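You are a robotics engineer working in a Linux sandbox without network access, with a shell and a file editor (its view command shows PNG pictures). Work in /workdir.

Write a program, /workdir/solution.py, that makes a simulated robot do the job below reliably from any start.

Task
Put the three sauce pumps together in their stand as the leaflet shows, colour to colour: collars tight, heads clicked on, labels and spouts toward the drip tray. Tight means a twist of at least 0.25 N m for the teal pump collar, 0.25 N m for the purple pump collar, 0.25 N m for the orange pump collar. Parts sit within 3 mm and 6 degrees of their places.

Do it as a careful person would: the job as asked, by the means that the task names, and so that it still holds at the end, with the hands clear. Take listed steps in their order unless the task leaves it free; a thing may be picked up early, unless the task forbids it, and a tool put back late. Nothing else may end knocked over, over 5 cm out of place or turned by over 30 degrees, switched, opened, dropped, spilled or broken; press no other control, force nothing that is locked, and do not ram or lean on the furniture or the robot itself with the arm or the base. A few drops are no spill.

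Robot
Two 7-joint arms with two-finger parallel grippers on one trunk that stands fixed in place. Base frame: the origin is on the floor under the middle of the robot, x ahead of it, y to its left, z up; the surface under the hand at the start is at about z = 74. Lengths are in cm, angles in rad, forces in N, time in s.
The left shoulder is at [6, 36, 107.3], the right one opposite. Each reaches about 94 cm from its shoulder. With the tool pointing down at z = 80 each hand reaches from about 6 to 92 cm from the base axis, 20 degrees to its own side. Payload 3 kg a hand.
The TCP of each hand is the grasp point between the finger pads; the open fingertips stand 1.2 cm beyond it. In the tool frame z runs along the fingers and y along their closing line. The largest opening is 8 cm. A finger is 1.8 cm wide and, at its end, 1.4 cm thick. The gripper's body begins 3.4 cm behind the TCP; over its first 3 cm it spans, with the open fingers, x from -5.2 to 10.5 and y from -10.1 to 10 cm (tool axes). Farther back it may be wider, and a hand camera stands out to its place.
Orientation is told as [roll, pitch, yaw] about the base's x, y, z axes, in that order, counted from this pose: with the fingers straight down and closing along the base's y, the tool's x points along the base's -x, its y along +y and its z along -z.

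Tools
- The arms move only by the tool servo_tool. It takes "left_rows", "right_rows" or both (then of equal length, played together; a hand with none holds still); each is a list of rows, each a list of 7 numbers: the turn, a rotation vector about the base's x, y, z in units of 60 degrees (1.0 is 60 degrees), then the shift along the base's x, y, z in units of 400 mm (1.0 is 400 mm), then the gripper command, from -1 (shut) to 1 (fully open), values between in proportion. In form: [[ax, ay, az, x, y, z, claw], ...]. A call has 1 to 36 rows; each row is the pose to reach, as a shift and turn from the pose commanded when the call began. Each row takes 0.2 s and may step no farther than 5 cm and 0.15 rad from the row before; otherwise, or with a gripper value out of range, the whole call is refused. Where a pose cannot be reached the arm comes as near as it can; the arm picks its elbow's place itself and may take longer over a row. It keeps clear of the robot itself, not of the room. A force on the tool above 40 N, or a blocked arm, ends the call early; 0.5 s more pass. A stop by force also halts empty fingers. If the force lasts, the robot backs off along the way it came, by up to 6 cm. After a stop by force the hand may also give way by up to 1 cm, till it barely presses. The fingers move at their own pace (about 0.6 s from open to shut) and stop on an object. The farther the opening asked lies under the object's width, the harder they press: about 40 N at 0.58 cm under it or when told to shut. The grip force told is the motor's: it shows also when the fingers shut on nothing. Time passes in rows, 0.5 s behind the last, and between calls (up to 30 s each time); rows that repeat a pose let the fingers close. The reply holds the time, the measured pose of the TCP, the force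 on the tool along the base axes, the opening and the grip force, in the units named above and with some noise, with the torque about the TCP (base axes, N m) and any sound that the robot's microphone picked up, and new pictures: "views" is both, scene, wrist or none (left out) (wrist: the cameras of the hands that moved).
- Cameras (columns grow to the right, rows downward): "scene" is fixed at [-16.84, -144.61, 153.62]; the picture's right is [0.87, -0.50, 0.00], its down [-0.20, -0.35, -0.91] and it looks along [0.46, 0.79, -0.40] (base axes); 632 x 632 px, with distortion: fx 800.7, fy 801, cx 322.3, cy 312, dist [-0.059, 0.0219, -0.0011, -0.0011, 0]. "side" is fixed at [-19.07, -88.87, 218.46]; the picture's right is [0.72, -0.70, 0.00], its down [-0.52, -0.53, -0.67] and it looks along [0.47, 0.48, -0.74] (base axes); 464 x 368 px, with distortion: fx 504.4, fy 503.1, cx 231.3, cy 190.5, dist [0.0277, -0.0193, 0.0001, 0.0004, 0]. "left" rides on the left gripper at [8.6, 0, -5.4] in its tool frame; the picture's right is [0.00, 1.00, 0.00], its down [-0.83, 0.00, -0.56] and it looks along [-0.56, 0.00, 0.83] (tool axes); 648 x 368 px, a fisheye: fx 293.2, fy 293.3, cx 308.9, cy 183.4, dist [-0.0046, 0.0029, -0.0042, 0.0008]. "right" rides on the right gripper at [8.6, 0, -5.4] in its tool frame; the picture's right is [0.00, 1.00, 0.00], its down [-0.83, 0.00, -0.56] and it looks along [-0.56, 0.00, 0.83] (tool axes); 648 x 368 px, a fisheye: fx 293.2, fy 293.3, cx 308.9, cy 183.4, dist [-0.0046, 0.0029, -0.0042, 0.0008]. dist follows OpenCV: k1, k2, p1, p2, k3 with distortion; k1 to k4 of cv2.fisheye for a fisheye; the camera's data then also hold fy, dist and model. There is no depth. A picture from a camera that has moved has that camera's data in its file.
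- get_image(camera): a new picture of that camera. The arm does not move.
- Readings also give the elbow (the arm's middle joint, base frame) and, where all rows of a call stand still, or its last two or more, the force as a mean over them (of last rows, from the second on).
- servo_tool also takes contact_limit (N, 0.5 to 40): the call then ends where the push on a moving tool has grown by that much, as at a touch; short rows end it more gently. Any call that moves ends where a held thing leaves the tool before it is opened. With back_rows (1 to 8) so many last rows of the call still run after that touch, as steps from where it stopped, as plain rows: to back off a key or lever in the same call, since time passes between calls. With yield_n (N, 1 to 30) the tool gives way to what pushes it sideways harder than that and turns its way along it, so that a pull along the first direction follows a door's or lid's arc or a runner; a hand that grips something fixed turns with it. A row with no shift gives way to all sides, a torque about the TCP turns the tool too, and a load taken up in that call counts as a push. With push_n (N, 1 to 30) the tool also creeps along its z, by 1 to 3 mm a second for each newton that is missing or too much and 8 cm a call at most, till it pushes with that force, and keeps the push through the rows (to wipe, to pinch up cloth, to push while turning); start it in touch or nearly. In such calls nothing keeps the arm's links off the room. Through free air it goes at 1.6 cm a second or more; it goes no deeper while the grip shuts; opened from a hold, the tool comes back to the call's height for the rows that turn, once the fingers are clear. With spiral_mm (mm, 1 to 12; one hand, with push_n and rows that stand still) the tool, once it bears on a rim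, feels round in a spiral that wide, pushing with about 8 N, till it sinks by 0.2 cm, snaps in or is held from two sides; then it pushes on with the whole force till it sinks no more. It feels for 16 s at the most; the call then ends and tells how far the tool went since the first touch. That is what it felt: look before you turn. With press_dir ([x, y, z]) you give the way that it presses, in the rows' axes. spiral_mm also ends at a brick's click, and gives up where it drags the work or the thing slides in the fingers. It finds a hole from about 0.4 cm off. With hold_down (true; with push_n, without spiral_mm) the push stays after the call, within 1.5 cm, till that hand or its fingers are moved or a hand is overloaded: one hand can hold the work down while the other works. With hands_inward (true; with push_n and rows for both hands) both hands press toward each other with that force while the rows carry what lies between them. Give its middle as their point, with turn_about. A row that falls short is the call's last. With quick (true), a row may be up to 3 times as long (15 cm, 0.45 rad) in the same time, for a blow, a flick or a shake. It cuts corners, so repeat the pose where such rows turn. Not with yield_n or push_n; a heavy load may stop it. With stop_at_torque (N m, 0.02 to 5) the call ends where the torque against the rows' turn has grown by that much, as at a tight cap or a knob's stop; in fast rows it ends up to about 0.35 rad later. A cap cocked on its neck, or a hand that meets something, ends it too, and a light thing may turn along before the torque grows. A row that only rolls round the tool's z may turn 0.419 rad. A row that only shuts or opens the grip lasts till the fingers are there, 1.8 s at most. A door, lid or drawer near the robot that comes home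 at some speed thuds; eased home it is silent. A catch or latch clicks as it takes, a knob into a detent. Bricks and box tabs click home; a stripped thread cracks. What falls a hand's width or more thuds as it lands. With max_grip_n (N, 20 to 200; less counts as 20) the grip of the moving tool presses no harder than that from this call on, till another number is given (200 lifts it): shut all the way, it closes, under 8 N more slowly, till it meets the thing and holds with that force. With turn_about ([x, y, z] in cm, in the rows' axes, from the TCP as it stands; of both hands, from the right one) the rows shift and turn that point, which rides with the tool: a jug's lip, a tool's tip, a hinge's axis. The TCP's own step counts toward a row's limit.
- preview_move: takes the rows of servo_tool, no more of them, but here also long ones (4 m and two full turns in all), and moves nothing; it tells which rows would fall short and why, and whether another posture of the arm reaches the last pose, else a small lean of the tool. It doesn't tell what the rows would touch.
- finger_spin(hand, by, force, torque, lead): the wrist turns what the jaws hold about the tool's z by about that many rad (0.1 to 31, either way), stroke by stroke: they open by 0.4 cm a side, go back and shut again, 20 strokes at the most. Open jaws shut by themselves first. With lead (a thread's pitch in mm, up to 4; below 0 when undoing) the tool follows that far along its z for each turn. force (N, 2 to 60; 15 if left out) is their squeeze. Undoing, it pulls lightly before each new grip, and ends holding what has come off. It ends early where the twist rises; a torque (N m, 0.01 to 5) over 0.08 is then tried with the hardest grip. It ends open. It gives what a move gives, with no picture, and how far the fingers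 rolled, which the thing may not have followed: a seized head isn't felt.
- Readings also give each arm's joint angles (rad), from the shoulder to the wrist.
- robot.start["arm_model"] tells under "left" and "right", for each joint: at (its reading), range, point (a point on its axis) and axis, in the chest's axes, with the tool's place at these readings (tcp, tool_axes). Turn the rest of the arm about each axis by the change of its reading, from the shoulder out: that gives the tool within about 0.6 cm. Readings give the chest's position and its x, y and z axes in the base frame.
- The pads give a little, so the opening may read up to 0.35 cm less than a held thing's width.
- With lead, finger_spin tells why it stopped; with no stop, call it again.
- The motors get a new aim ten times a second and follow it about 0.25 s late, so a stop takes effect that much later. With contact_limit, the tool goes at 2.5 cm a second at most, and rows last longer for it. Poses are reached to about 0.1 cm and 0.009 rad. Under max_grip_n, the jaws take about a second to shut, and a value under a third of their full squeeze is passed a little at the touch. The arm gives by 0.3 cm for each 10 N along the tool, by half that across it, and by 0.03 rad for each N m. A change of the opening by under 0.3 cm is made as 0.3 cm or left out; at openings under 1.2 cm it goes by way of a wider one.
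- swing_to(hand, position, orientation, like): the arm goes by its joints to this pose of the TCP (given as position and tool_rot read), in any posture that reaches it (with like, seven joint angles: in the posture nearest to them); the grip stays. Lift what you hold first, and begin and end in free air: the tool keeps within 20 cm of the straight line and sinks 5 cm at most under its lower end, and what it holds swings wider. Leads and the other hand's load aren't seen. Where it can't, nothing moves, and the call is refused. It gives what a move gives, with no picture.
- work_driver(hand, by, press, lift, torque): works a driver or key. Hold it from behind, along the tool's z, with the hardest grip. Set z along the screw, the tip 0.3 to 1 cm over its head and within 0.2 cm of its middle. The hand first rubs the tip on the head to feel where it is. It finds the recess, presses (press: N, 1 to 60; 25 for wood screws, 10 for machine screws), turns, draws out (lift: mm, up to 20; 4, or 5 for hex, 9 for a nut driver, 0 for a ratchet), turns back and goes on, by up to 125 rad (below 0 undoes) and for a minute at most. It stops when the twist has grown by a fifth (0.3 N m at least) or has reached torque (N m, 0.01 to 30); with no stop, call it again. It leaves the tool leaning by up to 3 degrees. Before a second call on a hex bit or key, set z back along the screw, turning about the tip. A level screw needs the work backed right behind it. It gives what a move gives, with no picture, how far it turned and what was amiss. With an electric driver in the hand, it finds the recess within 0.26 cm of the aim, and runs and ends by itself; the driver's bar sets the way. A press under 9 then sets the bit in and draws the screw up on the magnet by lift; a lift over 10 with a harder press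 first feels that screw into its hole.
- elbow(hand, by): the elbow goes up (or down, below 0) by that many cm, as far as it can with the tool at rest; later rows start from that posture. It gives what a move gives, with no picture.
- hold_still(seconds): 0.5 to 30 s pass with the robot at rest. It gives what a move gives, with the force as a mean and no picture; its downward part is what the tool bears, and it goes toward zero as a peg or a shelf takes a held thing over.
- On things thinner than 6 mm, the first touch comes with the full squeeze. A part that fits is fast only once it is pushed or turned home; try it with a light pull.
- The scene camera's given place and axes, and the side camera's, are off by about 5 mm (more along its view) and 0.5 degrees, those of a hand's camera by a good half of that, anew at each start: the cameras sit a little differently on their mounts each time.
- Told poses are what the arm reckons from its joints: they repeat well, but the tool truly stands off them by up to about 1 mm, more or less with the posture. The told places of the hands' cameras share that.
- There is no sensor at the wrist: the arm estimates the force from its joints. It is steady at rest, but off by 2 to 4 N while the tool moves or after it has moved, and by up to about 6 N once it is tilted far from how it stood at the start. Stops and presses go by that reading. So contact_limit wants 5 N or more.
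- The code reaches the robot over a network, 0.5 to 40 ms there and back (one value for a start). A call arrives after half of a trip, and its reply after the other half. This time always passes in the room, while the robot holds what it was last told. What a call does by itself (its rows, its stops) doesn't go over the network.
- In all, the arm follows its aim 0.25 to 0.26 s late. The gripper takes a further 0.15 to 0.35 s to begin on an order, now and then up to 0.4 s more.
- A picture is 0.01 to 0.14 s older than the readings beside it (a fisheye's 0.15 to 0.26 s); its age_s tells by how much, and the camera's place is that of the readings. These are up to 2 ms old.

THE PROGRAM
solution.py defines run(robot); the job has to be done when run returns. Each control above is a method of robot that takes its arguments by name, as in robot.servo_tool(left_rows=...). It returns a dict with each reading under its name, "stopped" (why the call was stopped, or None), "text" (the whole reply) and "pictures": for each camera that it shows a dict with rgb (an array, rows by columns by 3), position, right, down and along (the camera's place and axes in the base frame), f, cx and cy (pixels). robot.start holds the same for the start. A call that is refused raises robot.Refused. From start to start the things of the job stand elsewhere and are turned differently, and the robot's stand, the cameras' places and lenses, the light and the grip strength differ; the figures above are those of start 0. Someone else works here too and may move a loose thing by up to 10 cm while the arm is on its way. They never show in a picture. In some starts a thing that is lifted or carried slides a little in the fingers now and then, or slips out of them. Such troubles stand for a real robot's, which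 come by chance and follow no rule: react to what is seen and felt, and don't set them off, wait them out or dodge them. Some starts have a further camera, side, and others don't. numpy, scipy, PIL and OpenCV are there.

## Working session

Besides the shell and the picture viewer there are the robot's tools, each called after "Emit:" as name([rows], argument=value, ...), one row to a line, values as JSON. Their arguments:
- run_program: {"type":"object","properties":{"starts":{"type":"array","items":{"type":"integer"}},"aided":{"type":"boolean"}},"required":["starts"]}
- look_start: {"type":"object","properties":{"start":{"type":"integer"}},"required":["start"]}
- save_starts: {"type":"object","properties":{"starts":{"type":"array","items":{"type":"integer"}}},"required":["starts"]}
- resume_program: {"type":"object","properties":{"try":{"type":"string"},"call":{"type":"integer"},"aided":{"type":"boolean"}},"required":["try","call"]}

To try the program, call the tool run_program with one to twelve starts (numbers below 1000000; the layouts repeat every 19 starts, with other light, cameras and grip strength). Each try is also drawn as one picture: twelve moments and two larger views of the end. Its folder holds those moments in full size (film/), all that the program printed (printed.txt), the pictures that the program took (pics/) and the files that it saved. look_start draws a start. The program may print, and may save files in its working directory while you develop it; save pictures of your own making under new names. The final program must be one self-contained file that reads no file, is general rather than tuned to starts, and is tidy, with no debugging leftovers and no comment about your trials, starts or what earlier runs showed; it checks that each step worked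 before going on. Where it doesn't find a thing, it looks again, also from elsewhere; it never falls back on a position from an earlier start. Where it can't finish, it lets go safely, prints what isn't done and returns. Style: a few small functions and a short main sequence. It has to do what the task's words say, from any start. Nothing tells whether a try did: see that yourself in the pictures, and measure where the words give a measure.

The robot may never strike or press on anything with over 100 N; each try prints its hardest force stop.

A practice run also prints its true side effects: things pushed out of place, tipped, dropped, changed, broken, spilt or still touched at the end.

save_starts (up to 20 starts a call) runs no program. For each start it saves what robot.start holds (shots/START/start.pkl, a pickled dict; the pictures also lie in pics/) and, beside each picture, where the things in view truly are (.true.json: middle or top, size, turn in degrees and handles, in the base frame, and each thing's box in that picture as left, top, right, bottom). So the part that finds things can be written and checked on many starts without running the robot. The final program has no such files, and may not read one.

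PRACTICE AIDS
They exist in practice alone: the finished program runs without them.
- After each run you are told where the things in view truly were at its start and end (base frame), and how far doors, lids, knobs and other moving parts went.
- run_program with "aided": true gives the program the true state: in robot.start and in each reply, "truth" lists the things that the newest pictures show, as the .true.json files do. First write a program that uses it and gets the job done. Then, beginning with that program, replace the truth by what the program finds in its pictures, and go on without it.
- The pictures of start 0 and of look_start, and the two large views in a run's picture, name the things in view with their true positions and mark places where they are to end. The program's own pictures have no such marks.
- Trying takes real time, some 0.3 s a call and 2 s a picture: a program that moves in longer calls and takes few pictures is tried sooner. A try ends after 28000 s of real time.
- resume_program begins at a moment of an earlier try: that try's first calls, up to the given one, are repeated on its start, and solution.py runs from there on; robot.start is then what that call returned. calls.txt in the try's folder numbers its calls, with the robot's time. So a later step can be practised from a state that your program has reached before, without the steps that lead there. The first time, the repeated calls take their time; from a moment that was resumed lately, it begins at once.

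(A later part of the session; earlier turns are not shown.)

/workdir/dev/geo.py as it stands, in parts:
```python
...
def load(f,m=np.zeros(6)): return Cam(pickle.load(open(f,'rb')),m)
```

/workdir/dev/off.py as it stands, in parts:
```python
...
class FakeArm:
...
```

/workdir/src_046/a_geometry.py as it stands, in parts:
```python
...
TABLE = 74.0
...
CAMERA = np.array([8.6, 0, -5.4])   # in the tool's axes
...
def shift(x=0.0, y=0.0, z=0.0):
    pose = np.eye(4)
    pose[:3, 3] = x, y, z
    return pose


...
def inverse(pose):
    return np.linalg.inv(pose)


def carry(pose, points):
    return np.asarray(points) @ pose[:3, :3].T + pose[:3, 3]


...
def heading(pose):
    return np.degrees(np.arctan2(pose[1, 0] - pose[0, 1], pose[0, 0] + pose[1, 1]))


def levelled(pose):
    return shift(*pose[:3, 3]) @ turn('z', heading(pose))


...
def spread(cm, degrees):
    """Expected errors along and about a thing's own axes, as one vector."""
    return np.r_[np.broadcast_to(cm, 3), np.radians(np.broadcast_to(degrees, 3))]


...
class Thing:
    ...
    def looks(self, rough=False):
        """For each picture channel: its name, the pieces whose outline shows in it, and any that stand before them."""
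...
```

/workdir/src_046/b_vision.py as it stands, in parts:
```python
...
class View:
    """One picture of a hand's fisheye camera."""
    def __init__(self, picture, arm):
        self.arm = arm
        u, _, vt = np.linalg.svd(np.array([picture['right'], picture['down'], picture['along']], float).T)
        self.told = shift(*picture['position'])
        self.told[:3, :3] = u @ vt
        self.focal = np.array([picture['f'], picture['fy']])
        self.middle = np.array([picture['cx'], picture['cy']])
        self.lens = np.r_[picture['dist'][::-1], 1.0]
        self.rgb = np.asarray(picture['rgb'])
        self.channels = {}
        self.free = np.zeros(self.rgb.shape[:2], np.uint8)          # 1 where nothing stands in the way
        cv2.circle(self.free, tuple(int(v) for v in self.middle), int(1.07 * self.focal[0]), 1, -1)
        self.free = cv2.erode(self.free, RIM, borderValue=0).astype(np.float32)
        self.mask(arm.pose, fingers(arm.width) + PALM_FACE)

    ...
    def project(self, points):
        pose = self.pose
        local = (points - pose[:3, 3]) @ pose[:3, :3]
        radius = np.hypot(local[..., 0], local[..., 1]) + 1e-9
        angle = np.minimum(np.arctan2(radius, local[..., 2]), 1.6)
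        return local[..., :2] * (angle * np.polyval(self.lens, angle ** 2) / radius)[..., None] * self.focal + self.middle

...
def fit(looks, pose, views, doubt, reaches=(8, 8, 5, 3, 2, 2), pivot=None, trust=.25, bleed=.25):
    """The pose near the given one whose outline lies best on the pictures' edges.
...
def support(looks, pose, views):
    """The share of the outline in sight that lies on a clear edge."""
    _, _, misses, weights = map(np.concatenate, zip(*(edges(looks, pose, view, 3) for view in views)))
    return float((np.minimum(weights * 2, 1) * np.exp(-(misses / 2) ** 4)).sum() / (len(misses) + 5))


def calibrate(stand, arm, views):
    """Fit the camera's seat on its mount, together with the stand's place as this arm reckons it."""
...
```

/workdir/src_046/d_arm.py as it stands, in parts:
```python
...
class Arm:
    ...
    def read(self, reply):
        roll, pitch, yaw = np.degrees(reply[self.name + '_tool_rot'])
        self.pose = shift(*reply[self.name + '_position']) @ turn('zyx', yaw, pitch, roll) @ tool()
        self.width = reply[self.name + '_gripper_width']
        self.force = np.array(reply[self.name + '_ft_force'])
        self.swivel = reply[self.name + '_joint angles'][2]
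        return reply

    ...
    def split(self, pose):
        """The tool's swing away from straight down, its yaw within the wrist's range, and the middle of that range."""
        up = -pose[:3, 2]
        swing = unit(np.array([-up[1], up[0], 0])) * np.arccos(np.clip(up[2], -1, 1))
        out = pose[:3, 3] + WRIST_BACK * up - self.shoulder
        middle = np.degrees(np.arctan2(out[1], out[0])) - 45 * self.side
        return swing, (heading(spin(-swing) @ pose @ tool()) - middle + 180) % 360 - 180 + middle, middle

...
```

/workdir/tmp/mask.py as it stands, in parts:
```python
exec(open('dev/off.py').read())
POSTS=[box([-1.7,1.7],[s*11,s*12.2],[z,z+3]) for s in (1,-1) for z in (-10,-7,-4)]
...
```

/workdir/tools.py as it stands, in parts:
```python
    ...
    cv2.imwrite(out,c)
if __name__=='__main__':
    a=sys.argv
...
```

```bash
cd /workdir && export OMP_NUM_THREADS=1 OPENBLAS_NUM_THREADS=1 && cat runs/046_start203/pics/501_left.json | tr -d ' \n' | cut -c1-600; echo; cat > tmp/endcheck.py <<'E'
exec(open('dev/off.py').read())
import json,os
from PIL import Image
def lv(f,arm):
    p=json.load(open(f[:-4]+'.json')); p=p.get('camera',p); p['rgb']=np.array(Image.open(f).convert('RGB'))
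    cam=shift(*p['position']); cam[:3,:3]=np.array([p['right'],p['down'],p['along']]).T
    m=shift(*CAMERA); m[:3,:3]=np.array([[0,1,0],[-.829,0,-.559],[-.559,0,.829]]).T
    arm.pose=cam@inverse(m); arm.width=8
    return View(p,arm)
def stand_end(d,xy):
    fs=sorted(glob.glob(d+'/pics/*.png'),key=lambda f:int(os.path.basename(f).split('_')[0]))
    hand=fs[-1].split('_')[-1]; mine=[f for f in fs if f.endswith(hand)]
    arm=FakeArm(); st=Thing('stand',pose=shift(*xy,TABLE))
    cal=[lv(f,arm) for f in (mine[2:6] if int(os.path.basename(mine[1]).split('_')[0])<3 else mine[1:5])]
    p0=levelled(calibrate(st,arm,cal)); V=[lv(f,arm) for f in mine[-3:]]
    best=max(((support(st.looks(),p,V),p) for p in (fit(st.looks(),p0@shift(x,y),V,spread([.5,.5,.02],[.03,.03,2]),(5,3,2,2)) for x in(0,-.4,.4) for y in (0,-.4,.4))),key=first)
    return support(st.looks(),p0,cal),best[0],inverse(p0)@best[1],V
if __name__=='__main__':
    run=sys.argv[1]; ims=[]
    for s,xy in eval(sys.argv[2]).items():
        s0,s1,rel,V=stand_end(f'runs/{run}_start{s}',xy); P=shift(*xy,TABLE)@rel
        print(s,f'{s0:.2f} {s1:.2f} stand moved',rel[:2,3],f'{heading(rel):.1f} deg; pockets',[carry(P,[3.1,y,0])[:2].round(2).tolist() for y in (8.5,0,-8.5)],'tray',carry(P,[-3.55,0,0])[:2])
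        v=V[1]; c=v.project(carry(P,[[0,0,8]]))[0].astype(int); im=np.pad(v.rgb,((160,160),(160,160),(0,0)))[c[1]+40:c[1]+280,c[0]:c[0]+320].copy()
        cv2.putText(im,str(s),(4,16),0,.6,(255,255,0),2); ims.append(im)
    while len(ims)%4: ims.append(ims[0]*0)
    Image.fromarray(np.vstack([np.hstack(ims[k:k+4]) for k in range(0,len(ims),4)])).save(f'tmp/end_{run}.png')
E
python tmp/endcheck.py 046 '{200:(72,1),201:(72,-4),202:(67,1),203:(67,1),204:(67,-9),205:(67,6),206:(67,6),207:(67,6),208:(67,6),209:(67,-9),210:(67,6),211:(67,6)}'
```

```text
{"position":[56.03,11.39,104.94],"right":[0.7064,0.7078,0.0016],"down":[0.5561,-0.5564,0.6173],"along":[0.4377,-0.4352,-0.7867],"f":293.2,"cx":308.9,"cy":183.4,"fy":293.3,"dist":[-0.0046,0.0029,-0.0042,0.0008],"model":"fisheye","age_s":0.21}

200 0.89 0.72 stand moved [-0.15 -0.01] -0.2 deg; pockets [[74.99, 9.47], [74.95, 0.97], [74.92, -7.53]] tray [68.3  1. ]
201 0.91 0.71 stand moved [-0.06 -0.01] -0.1 deg; pockets [[75.07, 4.48], [75.04, -4.02], [75.02, -12.52]] tray [68.39 -4.  ]
202 0.94 0.74 stand moved [-0.    0.02] -0.1 deg; pockets [[70.12, 9.51], [70.1, 1.01], [70.08, -7.49]] tray [63.45  1.03]
203 0.92 0.73 stand moved [-0.38 -0.08] -1.2 deg; pockets [[69.89, 9.36], [69.72, 0.86], [69.55, -7.64]] tray [63.07  0.99]
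204 0.93 0.77 stand moved [-0.03 -0.01] -0.2 deg; pockets [[70.1, -0.52], [70.07, -9.02], [70.04, -17.52]] tray [63.42 -9.  ]
205 0.94 0.74 stand moved [-0.07 -0.  ] -0.2 deg; pockets [[70.07, 14.48], [70.03, 5.98], [70.0, -2.52]] tray [63.38  6.01]
206 0.91 0.73 stand moved [-0.07  0.01] -0.2 deg; pockets [[70.07, 14.5], [70.03, 6.0], [70.0, -2.5]] tray [63.38  6.03]
207 0.94 0.76 stand moved [-0.05 -0.01] -0.2 deg; pockets [[70.08, 14.48], [70.05, 5.98], [70.01, -2.52]] tray [63.4   6.01]
208 0.91 0.71 stand moved [-0.05 -0.01] -0.2 deg; pockets [[70.08, 14.48], [70.05, 5.98], [70.03, -2.52]] tray [63.4   6.01]
209 0.94 0.77 stand moved [-0.03 -0.03] -0.3 deg; pockets [[70.11, -0.55], [70.07, -9.05], [70.03, -17.55]] tray [63.42 -9.02]
210 0.93 0.71 stand moved [-0.1 -0. ] -0.3 deg; pockets [[70.05, 14.48], [70.0, 5.98], [69.96, -2.52]] tray [63.35  6.02]
211 0.94 0.77 stand moved [-0.03  0.01] -0.1 deg; pockets [[70.09, 14.5], [70.07, 6.0], [70.05, -2.5]] tray [63.42  6.02]
```

View /workdir/tmp/end_046.png

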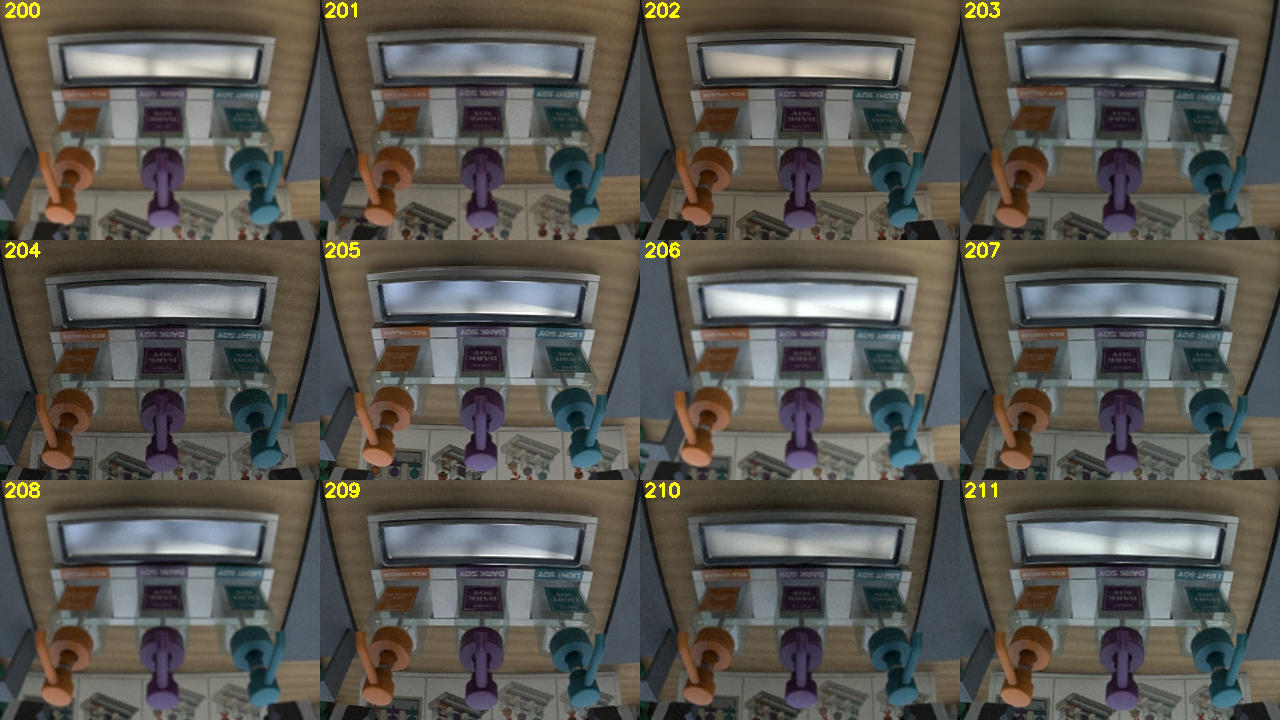

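Emit:
run_program(starts=[212,213,214,215,216,217,218,231,234,235,237,226])

```text
start 212: the program ran to its end; ended at 1352 s after 611 calls; force stops 0; side effects: none; picture: runs/047_start212/film.png
truly, at the start (base frame, cm): teal tasting bottle middle [85.4, 31.7, 80.6], turned -12.0 degrees; teal pump tube middle [82.8, -41.8, 82.8], turned 90.0 degrees; purple tasting bottle middle [73.1, 15.8, 80.6], turned -174.0 degrees; purple pump tube middle [82.8, -26.2, 82.8], turned 90.0 degrees; orange tasting bottle middle [73.6, 45.6, 76.6], turned -158.0 degrees; orange pump tube middle [82.8, -34.0, 82.8], turned 90.0 degrees; steel drip tray middle [64.3, 26.3, 76.0], turned -89.0 degrees; teal pump collar middle [73.2, -44.7, 76.2], turned -49.0 degrees; teal pump head middle [75.2, -32.5, 76.5], turned -2.0 degrees; purple pump collar middle [66.2, -47.2, 75.7], turned 73.0 degrees; purple pump head middle [65.3, -33.4, 76.5], turned 34.0 degrees; orange pump collar middle [73.2, -21.4, 76.0], turned 106.0 degrees; orange pump head middle [63.9, -41.8, 76.5], turned -90.0 degrees; grey parts board middle [72.3, -34.0, 79.6], turned -90.0 degrees; pump stand middle [72.0, -4.0, 75.5], turned -90.0 degrees; grey bottle board middle [73.3, 26.4, 74.6], turned -89.0 degrees
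truly, at the end (base frame, cm): teal tasting bottle middle [74.5, 4.7, 80.4], turned -90.0 degrees; teal pump tube middle [74.6, 4.6, 83.4], turned 118.0 degrees; purple tasting bottle middle [74.5, -3.8, 80.4], turned -91.0 degrees; purple pump tube middle [74.4, -3.8, 83.4], turned 101.0 degrees; orange tasting bottle middle [46.7, -13.5, 79.4], turned -46.0 degrees; orange pump tube middle [82.8, -34.0, 82.8], turned 90.0 degrees; steel drip tray middle [67.8, -3.9, 75.8], turned -90.0 degrees; teal pump collar middle [74.5, 4.7, 85.4], turned 142.0 degrees; teal pump head middle [72.2, 4.6, 89.8], turned -90.0 degrees; purple pump collar middle [74.5, -3.8, 85.4], turned -163.0 degrees; purple pump head middle [72.1, -3.8, 89.9], turned -90.0 degrees; orange pump collar middle [51.9, -3.3, 75.0], turned 70.0 degrees; orange pump head middle [63.9, -41.8, 76.5], turned -90.0 degrees; grey parts board middle [72.3, -34.0, 79.6], turned -90.0 degrees
the tray does not go in
the teal head slipped out of the fingers
no hand can get at the orange bottle
no hand can get at the orange bottle
no hand can get at the orange bottle
no hand can get at the orange bottle
no hand can get at the orange bottle
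no hand can get at the orange bottle
Not done: orange bottle, orange tube, orange collar, orange head

start 213: the program ran to its end; ended at 1384 s after 741 calls; force stops 0; side effects: none; picture: runs/047_start213/film.png
truly, at the start (base frame, cm): teal tasting bottle middle [69.9, 23.2, 80.6], turned 144.0 degrees; teal pump tube middle [77.8, -36.8, 82.8], turned 90.0 degrees; purple tasting bottle middle [79.7, 40.2, 80.6], turned -90.0 degrees; purple pump tube middle [77.8, -21.2, 82.8], turned 90.0 degrees; orange tasting bottle middle [67.1, 42.7, 80.6], turned 35.0 degrees; orange pump tube middle [77.8, -29.0, 82.8], turned 90.0 degrees; steel drip tray middle [52.3, 26.6, 75.9], turned 100.0 degrees; teal pump collar middle [71.5, -20.0, 76.2], turned 107.0 degrees; teal pump head middle [65.5, -42.0, 76.5], turned 0.0 degrees; purple pump collar middle [72.6, -35.0, 76.2], turned 110.0 degrees; purple pump head middle [60.3, -28.2, 76.5], turned 170.0 degrees; orange pump collar middle [64.6, -16.3, 76.0], turned -95.0 degrees; orange pump head middle [58.9, -36.8, 76.5], turned -90.0 degrees; grey parts board middle [67.3, -29.0, 79.6], turned -90.0 degrees; pump stand middle [67.0, 1.0, 75.5], turned -90.0 degrees; grey bottle board middle [67.3, 31.0, 74.6], turned -90.0 degrees
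truly, at the end (base frame, cm): teal tasting bottle middle [70.2, 9.5, 80.4], turned -90.0 degrees; teal pump tube middle [70.2, 9.5, 83.4], turned 119.0 degrees; purple tasting bottle middle [70.1, 1.0, 80.4], turned -90.0 degrees; purple pump tube middle [70.1, 0.9, 83.4], turned 96.0 degrees; orange tasting bottle middle [70.1, -7.5, 80.4], turned -90.0 degrees; orange pump tube middle [70.2, -7.4, 83.4], turned 117.0 degrees; steel drip tray middle [63.3, 1.0, 75.8], turned 90.0 degrees; teal pump collar middle [70.2, 9.5, 85.4], turned -16.0 degrees; teal pump head middle [67.8, 9.5, 89.9], turned -90.0 degrees; purple pump collar middle [70.1, 1.0, 85.4], turned -46.0 degrees; purple pump head middle [67.7, 1.0, 89.8], turned -91.0 degrees; orange pump collar middle [70.1, -7.5, 85.4], turned 39.0 degrees; orange pump head middle [67.8, -7.4, 89.9], turned -91.0 degrees; grey bottle board middle [67.3, 31.0, 74.6], turned -90.0 degrees; grey parts board middle [67.3, -29.0, 79.6], turned -90.0 degrees
the tray is not where it was
All three pumps stand assembled.

start 214: the program ran to its end; ended at 931 s after 358 calls; force stops 0; side effects: none; picture: runs/047_start214/film.png
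truly, at the start (base frame, cm): teal tasting bottle middle [79.2, 29.3, 80.6], turned 157.0 degrees; teal pump tube middle [77.8, -41.8, 82.8], turned 90.0 degrees; purple tasting bottle middle [65.8, 18.8, 80.6], turned -163.0 degrees; purple pump tube middle [77.8, -26.2, 82.8], turned 90.0 degrees; orange tasting bottle middle [76.0, 17.2, 80.6], turned 174.0 degrees; orange pump tube middle [77.8, -34.0, 82.8], turned 90.0 degrees; steel drip tray middle [58.2, 30.5, 76.0], turned 88.0 degrees; teal pump collar middle [69.8, -34.0, 76.2], turned 90.0 degrees; teal pump head middle [58.9, -26.2, 76.5], turned -90.0 degrees; purple pump collar middle [68.0, -43.7, 76.2], turned 176.0 degrees; purple pump head middle [59.5, -34.0, 76.5], turned 116.0 degrees; orange pump collar middle [66.6, -22.1, 76.2], turned -166.0 degrees; orange pump head middle [70.3, -27.8, 76.5], turned 87.0 degrees; grey bottle board middle [67.3, 26.0, 74.6], turned -90.0 degrees; grey parts board middle [67.3, -34.0, 79.6], turned -90.0 degrees; pump stand middle [67.0, -4.0, 75.5], turned -90.0 degrees
truly, at the end (base frame, cm): teal tasting bottle middle [70.2, 4.6, 80.4], turned -90.0 degrees; teal pump tube middle [70.1, 4.6, 83.4], turned 126.0 degrees; purple tasting bottle middle [70.2, -4.0, 80.4], turned -90.0 degrees; purple pump tube middle [70.2, -4.0, 83.4], turned 135.0 degrees; orange tasting bottle middle [70.1, -12.4, 80.4], turned -90.0 degrees; orange pump tube middle [70.1, -12.5, 83.4], turned 121.0 degrees; steel drip tray middle [63.4, -4.0, 75.8], turned 90.0 degrees; teal pump collar middle [70.2, 4.6, 85.4], turned -53.0 degrees; teal pump head middle [67.8, 4.6, 89.8], turned -90.0 degrees; purple pump collar middle [70.2, -4.0, 85.4], turned 15.0 degrees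; purple pump head middle [67.8, -3.9, 89.9], turned -91.0 degrees; orange pump collar middle [70.1, -12.4, 85.4], turned 4.0 degrees; orange pump head middle [67.8, -12.4, 89.9], turned -91.0 degrees; grey parts board middle [67.3, -34.0, 79.6], turned -90.0 degrees; grey bottle board middle [67.3, 26.0, 74.6], turned -90.0 degrees
All three pumps stand assembled.

start 215: the program ran to its end; ended at 1008 s after 422 calls; force stops 0; side effects: none; picture: runs/047_start215/film.png
truly, at the start (base frame, cm): teal tasting bottle middle [77.0, 17.2, 80.6], turned 137.0 degrees; teal pump tube middle [77.8, -41.8, 82.8], turned 90.0 degrees; purple tasting bottle middle [66.3, 24.7, 80.6], turned 59.0 degrees; purple pump tube middle [77.8, -26.2, 82.8], turned 90.0 degrees; orange tasting bottle middle [79.2, 45.5, 76.6], turned 8.0 degrees; orange pump tube middle [77.8, -34.0, 82.8], turned 90.0 degrees; steel drip tray middle [55.2, 32.5, 76.0], turned -97.0 degrees; teal pump collar middle [66.6, -33.5, 76.2], turned -31.0 degrees; teal pump head middle [62.7, -18.8, 74.9], turned -167.0 degrees; purple pump collar middle [69.8, -41.8, 76.2], turned 90.0 degrees; purple pump head middle [58.9, -34.0, 76.5], turned -90.0 degrees; orange pump collar middle [72.4, -21.4, 76.0], turned -46.0 degrees; orange pump head middle [61.4, -42.1, 76.5], turned -90.0 degrees; grey parts board middle [67.3, -34.0, 79.6], turned -90.0 degrees; grey bottle board middle [67.2, 27.2, 74.6], turned -97.0 degrees; pump stand middle [67.0, -4.0, 75.5], turned -90.0 degrees
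truly, at the end (base frame, cm): teal tasting bottle middle [70.1, 4.5, 80.4], turned -91.0 degrees; teal pump tube middle [70.1, 4.6, 83.4], turned 110.0 degrees; purple tasting bottle middle [70.2, -3.9, 80.4], turned -90.0 degrees; purple pump tube middle [70.1, -3.9, 83.4], turned 106.0 degrees; orange tasting bottle middle [70.2, -12.4, 80.4], turned -90.0 degrees; orange pump tube middle [70.1, -12.5, 83.4], turned 119.0 degrees; steel drip tray middle [63.4, -4.1, 75.8], turned -90.0 degrees; teal pump collar middle [70.1, 4.5, 85.4], turned 158.0 degrees; teal pump head middle [67.7, 4.6, 89.9], turned -90.0 degrees; purple pump collar middle [70.2, -3.9, 85.4], turned -63.0 degrees; purple pump head middle [67.7, -3.9, 89.9], turned -90.0 degrees; orange pump collar middle [70.2, -12.4, 85.4], turned 47.0 degrees; orange pump head middle [67.8, -12.5, 89.9], turned -90.0 degrees; grey parts board middle [67.3, -34.0, 79.6], turned -90.0 degrees; grey bottle board middle [67.2, 27.2, 74.6], turned -97.0 degrees
All three pumps stand assembled.

start 216: the program ran to its end; ended at 1206 s after 538 calls; force stops 0; side effects: none; picture: runs/047_start216/film.png
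truly, at the start (base frame, cm): teal tasting bottle middle [71.7, 10.1, 79.1], turned 90.0 degrees; teal pump tube middle [77.8, -41.8, 82.8], turned 90.0 degrees; purple tasting bottle middle [68.4, 45.9, 76.6], turned 2.0 degrees; purple pump tube middle [77.8, -26.2, 82.8], turned 90.0 degrees; orange tasting bottle middle [80.5, 34.9, 80.6], turned -163.0 degrees; orange pump tube middle [77.8, -34.0, 82.8], turned 90.0 degrees; steel drip tray middle [52.8, 31.5, 76.0], turned -23.0 degrees; teal pump collar middle [69.4, -37.1, 76.2], turned -105.0 degrees; teal pump head middle [58.9, -26.2, 76.5], turned -90.0 degrees; purple pump collar middle [70.4, -44.3, 76.2], turned -111.0 degrees; purple pump head middle [59.9, -34.6, 76.5], turned 84.0 degrees; orange pump collar middle [66.6, -26.2, 76.2], turned 67.0 degrees; orange pump head middle [58.9, -41.8, 76.5], turned -90.0 degrees; pump stand middle [67.0, -4.0, 75.5], turned -90.0 degrees; grey bottle board middle [67.8, 26.5, 74.6], turned -87.0 degrees
truly, at the end (base frame, cm): teal tasting bottle middle [70.1, 4.5, 80.4], turned -91.0 degrees; teal pump tube middle [70.1, 4.5, 83.4], turned 114.0 degrees; purple tasting bottle middle [70.2, -3.9, 80.4], turned -90.0 degrees; purple pump tube middle [70.2, -4.0, 83.4], turned 112.0 degrees; orange tasting bottle middle [70.2, -12.5, 80.4], turned -90.0 degrees; orange pump tube middle [70.1, -12.5, 83.4], turned 101.0 degrees; steel drip tray middle [63.4, -3.9, 75.8], turned -91.0 degrees; teal pump collar middle [70.1, 4.5, 85.4], turned 98.0 degrees; teal pump head middle [67.8, 4.5, 89.9], turned -89.0 degrees; purple pump collar middle [70.2, -3.9, 85.4], turned 64.0 degrees; purple pump head middle [67.8, -4.0, 89.9], turned -90.0 degrees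; orange pump collar middle [70.2, -12.5, 85.4], turned -114.0 degrees; orange pump head middle [67.8, -12.5, 89.9], turned -90.0 degrees; grey parts board middle [67.3, -34.0, 79.6], turned -90.0 degrees; grey bottle board middle [67.8, 26.5, 74.6], turned -87.0 degrees
the purple bottle slipped out of the fingers
the fingers met something over the purple collar
All three pumps stand assembled.

start 217: the program ran to its end; ended at 1055 s after 436 calls; force stops 0; side effects: none; picture: runs/047_start217/film.png
truly, at the start (base frame, cm): teal tasting bottle middle [69.1, 26.8, 80.6], turned -171.0 degrees; teal pump tube middle [77.8, -31.8, 82.8], turned 90.0 degrees; purple tasting bottle middle [77.4, 26.6, 80.6], turned 174.0 degrees; purple pump tube middle [77.8, -16.2, 82.8], turned 90.0 degrees; orange tasting bottle middle [68.9, 45.4, 80.6], turned 77.0 degrees; orange pump tube middle [77.8, -24.0, 82.8], turned 90.0 degrees; steel drip tray middle [53.7, 34.1, 76.0], turned 75.0 degrees; teal pump collar middle [68.2, -19.6, 76.2], turned 54.0 degrees; teal pump head middle [60.9, -14.2, 76.5], turned -11.0 degrees; purple pump collar middle [66.9, -32.2, 76.2], turned -123.0 degrees; purple pump head middle [58.9, -24.0, 76.5], turned -90.0 degrees; orange pump collar middle [68.1, -11.2, 75.9], turned 130.0 degrees; orange pump head middle [58.9, -31.8, 76.5], turned -90.0 degrees; pump stand middle [67.0, 6.0, 75.5], turned -90.0 degrees; grey bottle board middle [67.5, 35.9, 74.6], turned -94.0 degrees; grey parts board middle [67.3, -24.0, 79.6], turned -90.0 degrees
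truly, at the end (base frame, cm): teal tasting bottle middle [70.2, 14.6, 80.4], turned -90.0 degrees; teal pump tube middle [70.2, 14.5, 83.4], turned 122.0 degrees; purple tasting bottle middle [70.2, 6.1, 80.4], turned -90.0 degrees; purple pump tube middle [70.2, 6.0, 83.4], turned 99.0 degrees; orange tasting bottle middle [70.2, -2.4, 80.4], turned -90.0 degrees; orange pump tube middle [70.2, -2.4, 83.4], turned 74.0 degrees; steel drip tray middle [63.4, 6.0, 75.8], turned 89.0 degrees; teal pump collar middle [70.2, 14.6, 85.4], turned -98.0 degrees; teal pump head middle [67.9, 14.5, 89.9], turned -91.0 degrees; purple pump collar middle [70.2, 6.1, 85.4], turned 66.0 degrees; purple pump head middle [67.8, 6.0, 89.9], turned -90.0 degrees; orange pump collar middle [70.2, -2.4, 85.4], turned -125.0 degrees; orange pump head middle [67.8, -2.4, 89.9], turned -89.0 degrees; grey bottle board middle [67.5, 35.9, 74.6], turned -94.0 degrees; grey parts board middle [67.3, -24.0, 79.6], turned -90.0 degrees
the orange tube is not where it was
the orange tube is not where it was
the fingers missed the teal collar
All three pumps stand assembled.

start 218: the program ran to its end; ended at 1071 s after 462 calls; force stops 0; side effects: none; picture: runs/047_start218/film.png
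truly, at the start (base frame, cm): teal tasting bottle middle [72.3, 32.4, 80.6], turned -116.0 degrees; teal pump tube middle [77.9, -32.4, 82.8], turned 90.0 degrees; purple tasting bottle middle [67.2, 46.3, 80.6], turned 81.0 degrees; purple pump tube middle [77.8, -16.8, 82.8], turned 90.0 degrees; orange tasting bottle middle [76.9, 44.6, 80.6], turned -179.0 degrees; orange pump tube middle [77.9, -24.6, 82.8], turned 90.0 degrees; steel drip tray middle [55.5, 34.9, 76.0], turned -117.0 degrees; teal pump collar middle [67.5, -28.7, 76.2], turned -122.0 degrees; teal pump head middle [63.6, -11.9, 75.3], turned 87.0 degrees; purple pump collar middle [71.2, -35.1, 76.2], turned -102.0 degrees; purple pump head middle [59.0, -24.7, 76.5], turned -90.0 degrees; orange pump collar middle [69.8, -16.9, 76.2], turned 90.0 degrees; orange pump head middle [59.0, -32.5, 76.5], turned -90.0 degrees; grey parts board middle [67.4, -24.7, 79.6], turned -90.0 degrees; grey bottle board middle [67.3, 36.0, 74.6], turned -90.0 degrees; pump stand middle [67.0, 6.0, 75.5], turned -90.0 degrees
truly, at the end (base frame, cm): teal tasting bottle middle [70.2, 14.5, 80.4], turned -91.0 degrees; teal pump tube middle [70.2, 14.4, 83.4], turned 123.0 degrees; purple tasting bottle middle [70.1, 6.0, 80.4], turned -91.0 degrees; purple pump tube middle [70.0, 6.0, 83.4], turned 103.0 degrees; orange tasting bottle middle [70.0, -2.5, 80.4], turned -91.0 degrees; orange pump tube middle [70.1, -2.5, 83.4], turned 113.0 degrees; steel drip tray middle [63.4, 5.9, 75.8], turned -91.0 degrees; teal pump collar middle [70.2, 14.5, 85.4], turned 82.0 degrees; teal pump head middle [67.9, 14.4, 89.9], turned -90.0 degrees; purple pump collar middle [70.1, 6.0, 85.4], turned 65.0 degrees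; purple pump head middle [67.7, 5.9, 90.0], turned -87.0 degrees; orange pump collar middle [70.0, -2.5, 85.4], turned -71.0 degrees; orange pump head middle [67.7, -2.6, 89.8], turned -89.0 degrees; grey bottle board middle [67.3, 36.0, 74.6], turned -90.0 degrees; grey parts board middle [67.4, -24.7, 79.6], turned -90.0 degrees
All three pumps stand assembled.

start 231: the program ran to its end; ended at 1373 s after 625 calls; force stops 0; side effects: none; picture: runs/047_start231/film.png
truly, at the start (base frame, cm): teal tasting bottle middle [85.4, 31.7, 80.6], turned -12.0 degrees; teal pump tube middle [82.8, -41.8, 82.8], turned 90.0 degrees; purple tasting bottle middle [73.0, 15.8, 80.6], turned -174.0 degrees; purple pump tube middle [82.8, -26.2, 82.8], turned 90.0 degrees; orange tasting bottle middle [73.6, 45.6, 76.6], turned -158.0 degrees; orange pump tube middle [82.8, -34.0, 82.8], turned 90.0 degrees; steel drip tray middle [64.3, 26.3, 76.0], turned -89.0 degrees; teal pump collar middle [73.2, -44.7, 76.2], turned -49.0 degrees; teal pump head middle [75.2, -32.4, 76.5], turned -2.0 degrees; purple pump collar middle [66.2, -47.2, 75.7], turned 73.0 degrees; purple pump head middle [65.3, -33.3, 76.5], turned 34.0 degrees; orange pump collar middle [73.2, -21.3, 76.0], turned 106.0 degrees; orange pump head middle [64.0, -41.8, 76.5], turned -90.0 degrees; grey bottle board middle [73.3, 26.4, 74.6], turned -89.0 degrees; pump stand middle [72.0, -4.0, 75.5], turned -90.0 degrees
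truly, at the end (base frame, cm): teal tasting bottle middle [75.1, 4.5, 80.4], turned -90.0 degrees; teal pump tube middle [75.0, 4.5, 83.4], turned 125.0 degrees; purple tasting bottle middle [75.1, -3.9, 80.4], turned -90.0 degrees; purple pump tube middle [75.0, -3.9, 83.4], turned 101.0 degrees; orange tasting bottle middle [75.1, -12.5, 80.4], turned -91.0 degrees; orange pump tube middle [75.2, -12.5, 83.4], turned 105.0 degrees; steel drip tray middle [68.3, -4.0, 75.8], turned -91.0 degrees; teal pump collar middle [75.1, 4.5, 85.4], turned 145.0 degrees; teal pump head middle [72.7, 4.5, 90.0], turned -90.0 degrees; purple pump collar middle [75.1, -3.9, 85.4], turned -160.0 degrees; purple pump head middle [72.7, -4.0, 89.9], turned -89.0 degrees; orange pump collar middle [75.1, -12.5, 85.4], turned -149.0 degrees; orange pump head middle [72.8, -12.6, 89.9], turned -89.0 degrees; grey parts board middle [72.3, -34.0, 79.6], turned -90.0 degrees
All three pumps stand assembled.

start 234: the program ran to its end; ended at 1198 s after 568 calls; force stops 0; side effects: none; picture: runs/047_start234/film.png
truly, at the start (base frame, cm): teal tasting bottle middle [77.0, 17.2, 80.6], turned 137.0 degrees; teal pump tube middle [77.8, -41.8, 82.8], turned 90.0 degrees; purple tasting bottle middle [66.3, 24.7, 80.6], turned 59.0 degrees; purple pump tube middle [77.8, -26.2, 82.8], turned 90.0 degrees; orange tasting bottle middle [79.3, 45.5, 76.6], turned 8.0 degrees; orange pump tube middle [77.8, -34.0, 82.8], turned 90.0 degrees; steel drip tray middle [55.2, 32.5, 76.0], turned -97.0 degrees; teal pump collar middle [66.6, -33.5, 76.2], turned -31.0 degrees; teal pump head middle [62.7, -18.8, 74.9], turned -167.0 degrees; purple pump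 collar middle [69.8, -41.8, 76.2], turned 90.0 degrees; purple pump head middle [58.9, -34.0, 76.5], turned -90.0 degrees; orange pump collar middle [72.3, -21.4, 76.0], turned -46.0 degrees; orange pump head middle [61.3, -42.1, 76.5], turned -90.0 degrees; grey parts board middle [67.3, -34.0, 79.6], turned -90.0 degrees; grey bottle board middle [67.2, 27.2, 74.6], turned -97.0 degrees; pump stand middle [67.0, -4.0, 75.5], turned -90.0 degrees
truly, at the end (base frame, cm): teal tasting bottle middle [70.1, 4.5, 80.4], turned -91.0 degrees; teal pump tube middle [70.1, 4.6, 83.4], turned 120.0 degrees; purple tasting bottle middle [70.2, -4.1, 80.4], turned -90.0 degrees; purple pump tube middle [70.1, -4.0, 83.4], turned 147.0 degrees; orange tasting bottle middle [70.1, -12.5, 80.4], turned -90.0 degrees; orange pump tube middle [70.0, -12.5, 83.4], turned 117.0 degrees; steel drip tray middle [63.3, -4.1, 75.8], turned -90.0 degrees; teal pump collar middle [70.1, 4.5, 85.4], turned 172.0 degrees; teal pump head middle [67.8, 4.6, 89.8], turned -90.0 degrees; purple pump collar middle [70.2, -4.1, 85.4], turned -62.0 degrees; purple pump head middle [67.7, -4.0, 89.9], turned -90.0 degrees; orange pump collar middle [70.1, -12.5, 85.4], turned 44.0 degrees; orange pump head middle [67.7, -12.4, 89.9], turned -90.0 degrees; grey parts board middle [67.3, -34.0, 79.6], turned -90.0 degrees; grey bottle board middle [67.2, 27.2, 74.6], turned -97.0 degrees
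All three pumps stand assembled.

start 235: the program ran to its end; ended at 1143 s after 540 calls; force stops 0; side effects: none; picture: runs/047_start235/film.png
truly, at the start (base frame, cm): teal tasting bottle middle [71.7, 10.2, 79.1], turned 90.0 degrees; teal pump tube middle [77.8, -41.8, 82.8], turned 90.0 degrees; purple tasting bottle middle [68.3, 46.0, 76.6], turned 3.0 degrees; purple pump tube middle [77.8, -26.2, 82.8], turned 90.0 degrees; orange tasting bottle middle [80.5, 34.9, 80.6], turned -163.0 degrees; orange pump tube middle [77.8, -34.0, 82.8], turned 90.0 degrees; steel drip tray middle [52.8, 31.5, 76.0], turned -23.0 degrees; teal pump collar middle [69.4, -37.1, 76.2], turned -105.0 degrees; teal pump head middle [58.9, -26.2, 76.5], turned -90.0 degrees; purple pump collar middle [70.4, -44.3, 76.2], turned -111.0 degrees; purple pump head middle [60.0, -34.5, 76.5], turned 84.0 degrees; orange pump collar middle [66.6, -26.2, 76.2], turned 67.0 degrees; orange pump head middle [59.0, -41.8, 76.5], turned -90.0 degrees; grey parts board middle [67.3, -34.0, 79.6], turned -90.0 degrees; pump stand middle [67.0, -4.0, 75.5], turned -90.0 degrees; grey bottle board middle [67.8, 26.5, 74.6], turned -87.0 degrees
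truly, at the end (base frame, cm): teal tasting bottle middle [70.2, 4.6, 80.4], turned -90.0 degrees; teal pump tube middle [70.1, 4.5, 83.4], turned 123.0 degrees; purple tasting bottle middle [70.2, -4.0, 80.4], turned -90.0 degrees; purple pump tube middle [70.2, -4.0, 83.4], turned 83.0 degrees; orange tasting bottle middle [70.2, -12.4, 80.4], turned -90.0 degrees; orange pump tube middle [70.2, -12.4, 83.4], turned 113.0 degrees; steel drip tray middle [63.4, -4.0, 75.8], turned -90.0 degrees; teal pump collar middle [70.2, 4.6, 85.4], turned 104.0 degrees; teal pump head middle [67.8, 4.5, 89.9], turned -90.0 degrees; purple pump collar middle [70.2, -4.0, 85.4], turned 98.0 degrees; purple pump head middle [67.8, -4.0, 89.9], turned -90.0 degrees; orange pump collar middle [70.2, -12.4, 85.4], turned -116.0 degrees; orange pump head middle [67.8, -12.4, 89.9], turned -90.0 degrees; grey parts board middle [67.3, -34.0, 79.6], turned -90.0 degrees; grey bottle board middle [67.8, 26.6, 74.6], turned -87.0 degrees
All three pumps stand assembled.

start 237: the program ran to its end; ended at 1118 s after 498 calls; force stops 0; side effects: none; picture: runs/047_start237/film.png
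truly, at the start (base frame, cm): teal tasting bottle middle [72.3, 32.4, 80.6], turned -116.0 degrees; teal pump tube middle [77.9, -32.4, 82.8], turned 90.0 degrees; purple tasting bottle middle [67.2, 46.3, 80.6], turned 81.0 degrees; purple pump tube middle [77.8, -16.8, 82.8], turned 90.0 degrees; orange tasting bottle middle [76.9, 44.6, 80.6], turned -179.0 degrees; orange pump tube middle [77.9, -24.6, 82.8], turned 90.0 degrees; steel drip tray middle [55.5, 34.9, 76.0], turned -117.0 degrees; teal pump collar middle [67.5, -28.7, 76.2], turned -122.0 degrees; teal pump head middle [63.6, -11.8, 75.3], turned 87.0 degrees; purple pump collar middle [71.2, -35.0, 76.2], turned -102.0 degrees; purple pump head middle [59.0, -24.7, 76.5], turned -90.0 degrees; orange pump collar middle [69.8, -16.9, 76.2], turned 90.0 degrees; orange pump head middle [59.0, -32.5, 76.5], turned -90.0 degrees; grey parts board middle [67.4, -24.7, 79.6], turned -90.0 degrees; pump stand middle [67.0, 6.0, 75.5], turned -90.0 degrees; grey bottle board middle [67.3, 36.0, 74.6], turned -90.0 degrees
truly, at the end (base frame, cm): teal tasting bottle middle [70.1, 14.5, 80.4], turned -90.0 degrees; teal pump tube middle [70.0, 14.4, 83.4], turned 113.0 degrees; purple tasting bottle middle [70.1, 6.0, 80.4], turned -90.0 degrees; purple pump tube middle [70.2, 6.0, 83.4], turned 99.0 degrees; orange tasting bottle middle [70.1, -2.5, 80.4], turned -90.0 degrees; orange pump tube middle [70.2, -2.5, 83.4], turned 95.0 degrees; steel drip tray middle [63.4, 5.9, 75.8], turned -91.0 degrees; teal pump collar middle [70.1, 14.5, 85.4], turned 57.0 degrees; teal pump head middle [67.7, 14.3, 90.0], turned -89.0 degrees; purple pump collar middle [70.1, 6.0, 85.4], turned 77.0 degrees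; purple pump head middle [67.8, 6.0, 89.9], turned -91.0 degrees; orange pump collar middle [70.1, -2.5, 85.4], turned -69.0 degrees; orange pump head middle [67.9, -2.4, 89.9], turned -91.0 degrees; grey bottle board middle [67.3, 36.0, 74.6], turned -90.0 degrees; grey parts board middle [67.4, -24.7, 79.6], turned -90.0 degrees
the orange bottle does not go in
the teal collar is not where it was
All three pumps stand assembled.

start 226: the program ran to its end; ended at 896 s after 355 calls; force stops 0; side effects: none; picture: runs/047_start226/film.png
truly, at the start (base frame, cm): teal tasting bottle middle [79.6, 42.0, 80.6], turned -123.0 degrees; teal pump tube middle [77.8, -31.8, 82.8], turned 90.0 degrees; purple tasting bottle middle [69.0, 31.5, 80.6], turned -142.0 degrees; purple pump tube middle [77.8, -16.2, 82.8], turned 90.0 degrees; orange tasting bottle middle [81.2, 32.8, 80.6], turned -114.0 degrees; orange pump tube middle [77.8, -24.0, 82.8], turned 90.0 degrees; steel drip tray middle [61.1, 39.1, 76.0], turned 82.0 degrees; teal pump collar middle [69.1, -22.6, 76.2], turned 44.0 degrees; teal pump head middle [58.9, -16.2, 76.5], turned -90.0 degrees; purple pump collar middle [67.8, -31.7, 76.2], turned 8.0 degrees; purple pump head middle [58.9, -24.0, 76.5], turned -90.0 degrees; orange pump collar middle [71.3, -13.5, 76.2], turned 87.0 degrees; orange pump head middle [58.9, -31.8, 76.5], turned -90.0 degrees; grey parts board middle [67.3, -24.0, 79.6], turned -90.0 degrees; grey bottle board middle [67.0, 36.4, 74.6], turned -93.0 degrees; pump stand middle [67.0, 6.0, 75.5], turned -90.0 degrees
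truly, at the end (base frame, cm): teal tasting bottle middle [70.2, 14.5, 80.4], turned -90.0 degrees; teal pump tube middle [70.1, 14.5, 83.4], turned 105.0 degrees; purple tasting bottle middle [70.2, 6.1, 80.4], turned -90.0 degrees; purple pump tube middle [70.2, 6.1, 83.4], turned 97.0 degrees; orange tasting bottle middle [70.1, -2.5, 80.4], turned -91.0 degrees; orange pump tube middle [70.2, -2.4, 83.4], turned 109.0 degrees; steel drip tray middle [63.4, 6.0, 75.8], turned 90.0 degrees; teal pump collar middle [70.2, 14.5, 85.4], turned -131.0 degrees; teal pump head middle [67.8, 14.5, 89.9], turned -91.0 degrees; purple pump collar middle [70.2, 6.1, 85.4], turned -160.0 degrees; purple pump head middle [67.8, 6.1, 89.9], turned -89.0 degrees; orange pump collar middle [70.1, -2.5, 85.4], turned -103.0 degrees; orange pump head middle [67.8, -2.4, 89.9], turned -89.0 degrees; grey bottle board middle [67.0, 36.4, 74.6], turned -93.0 degrees; grey parts board middle [67.3, -24.0, 79.6], turned -90.0 degrees
All three pumps stand assembled.
```

View /workdir/runs/047_start212/film.png

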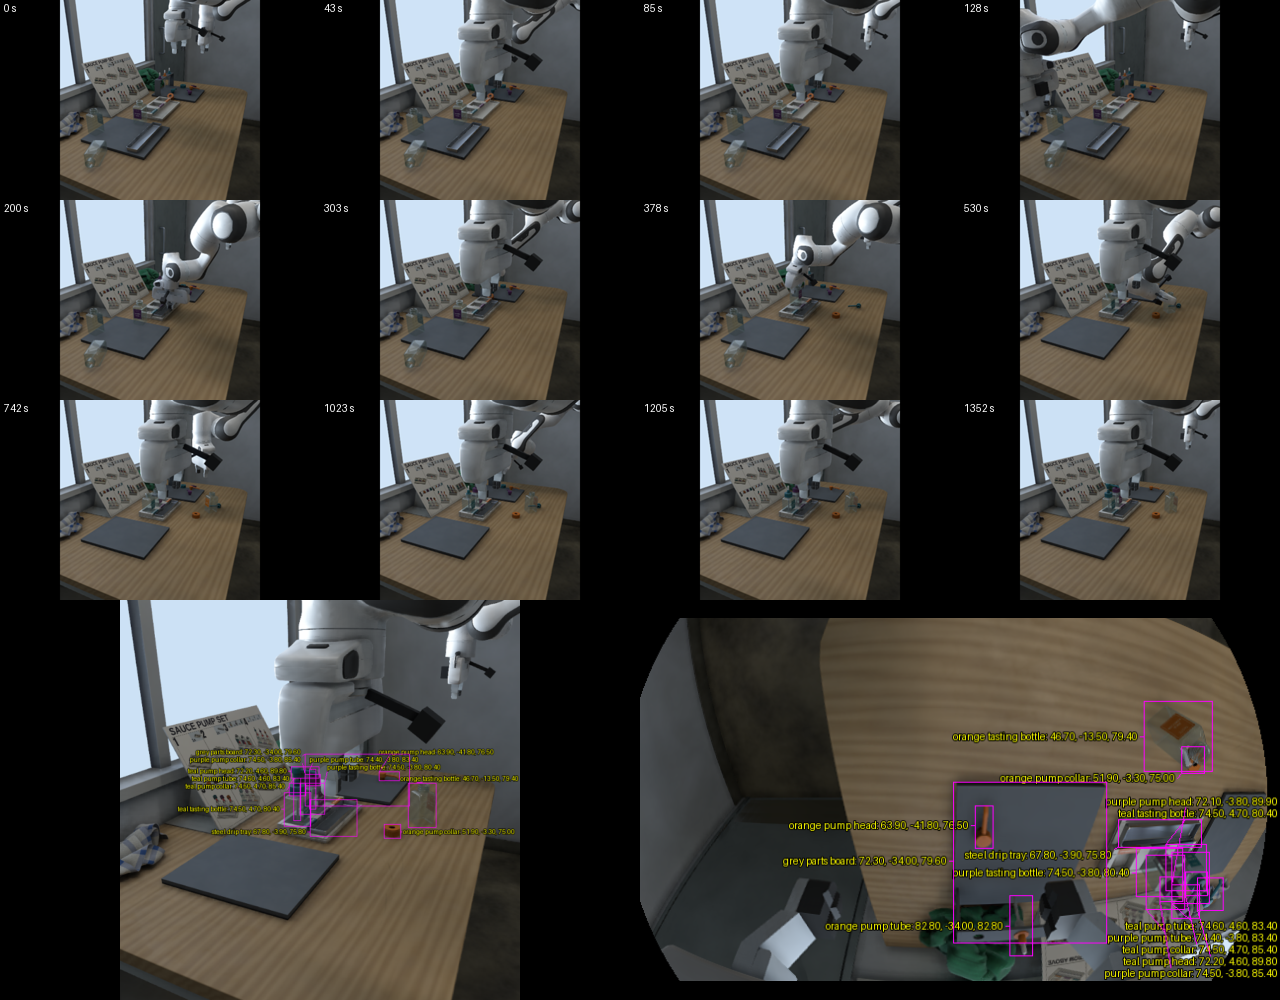

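```bash
cd /workdir && cat runs/047_start212/printed.txt; cat > tmp/sheet.py <<'E'
import sys,glob,os,json,numpy as np,cv2
from PIL import Image
d,a,b,step=sys.argv[1],int(sys.argv[2]),int(sys.argv[3]),int(sys.argv[4])
fs=[f for f in sorted(glob.glob(d+'/pics/*.png'),key=lambda f:int(os.path.basename(f).split('_')[0])) if a<=int(os.path.basename(f).split('_')[0])<=b][::step]
ims=[]
for f in fs:
    im=cv2.resize(np.array(Image.open(f).convert('RGB')),(324,184)); p=json.load(open(f[:-4]+'.json'))['position']
    cv2.putText(im,os.path.basename(f)[:-4]+' %.0f,%.0f,%.0f'%tuple(p),(3,14),0,.5,(255,255,0),1); ims.append(im)
while len(ims)%5: ims.append(ims[0]*0)
Image.fromarray(np.vstack([np.hstack(ims[k:k+5]) for k in range(0,len(ims),5)])).save('tmp/a.png'); print(len(fs))
E
python tmp/sheet.py runs/047_start212 40 215 2; ls runs/047_start212/pics | grep png | sort -n | tr '\n' ' ' | sed 's/.png//g; s/_left/L/g; s/_right/R/g'
```

```text
the tray does not go in
the teal head slipped out of the fingers
no hand can get at the orange bottle
no hand can get at the orange bottle
no hand can get at the orange bottle
no hand can get at the orange bottle
no hand can get at the orange bottle
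no hand can get at the orange bottle
Not done: orange bottle, orange tube, orange collar, orange head
22
000L 000R 000_scene 000_side 001R 002L 006R 008R 011R 013R 016R 018R 021R 023R 026R 028R 031R 033R 037R 040R 042R 045R 047R 052L 054L 057L 059L 062L 065L 068L 070L 073L 076L 078L 081L 084L 087L 089L 091L 094L 096L 098L 104L 115L 126L 136L 142L 144L 146L 151L 157L 161R 163R 169R 175R 178R 180R 191L 193L 199L 209L 211L 213L 220L 225L 227L 230L 232L 234L 236L 238L 246L 251L 255R 257R 259R 261R 263R 265R 267R 270R 273R 275R 277R 283R 289R 291R 293R 295R 297R 299R 303R 305R 311R 316R 318R 321R 323R 326R 328R 331R 333R 340R 345R 348R 350R 352R 354R 358R 362L 364L 372L 377L 380R 382R 384R 386R 389R 396L 398L 406L 411L 414R 416R 422R 428R 430R 432R 438R 443R 446R 448R 454R 508R 511R 513R 519R 524R 530L 532L 577L 580R 582R 588R 596R 598R 600R 602R 604R 607R 609R 612R 614R 616R 620L 622L 628L 637L 640L 642L 654L 658R 660R 662R 
```

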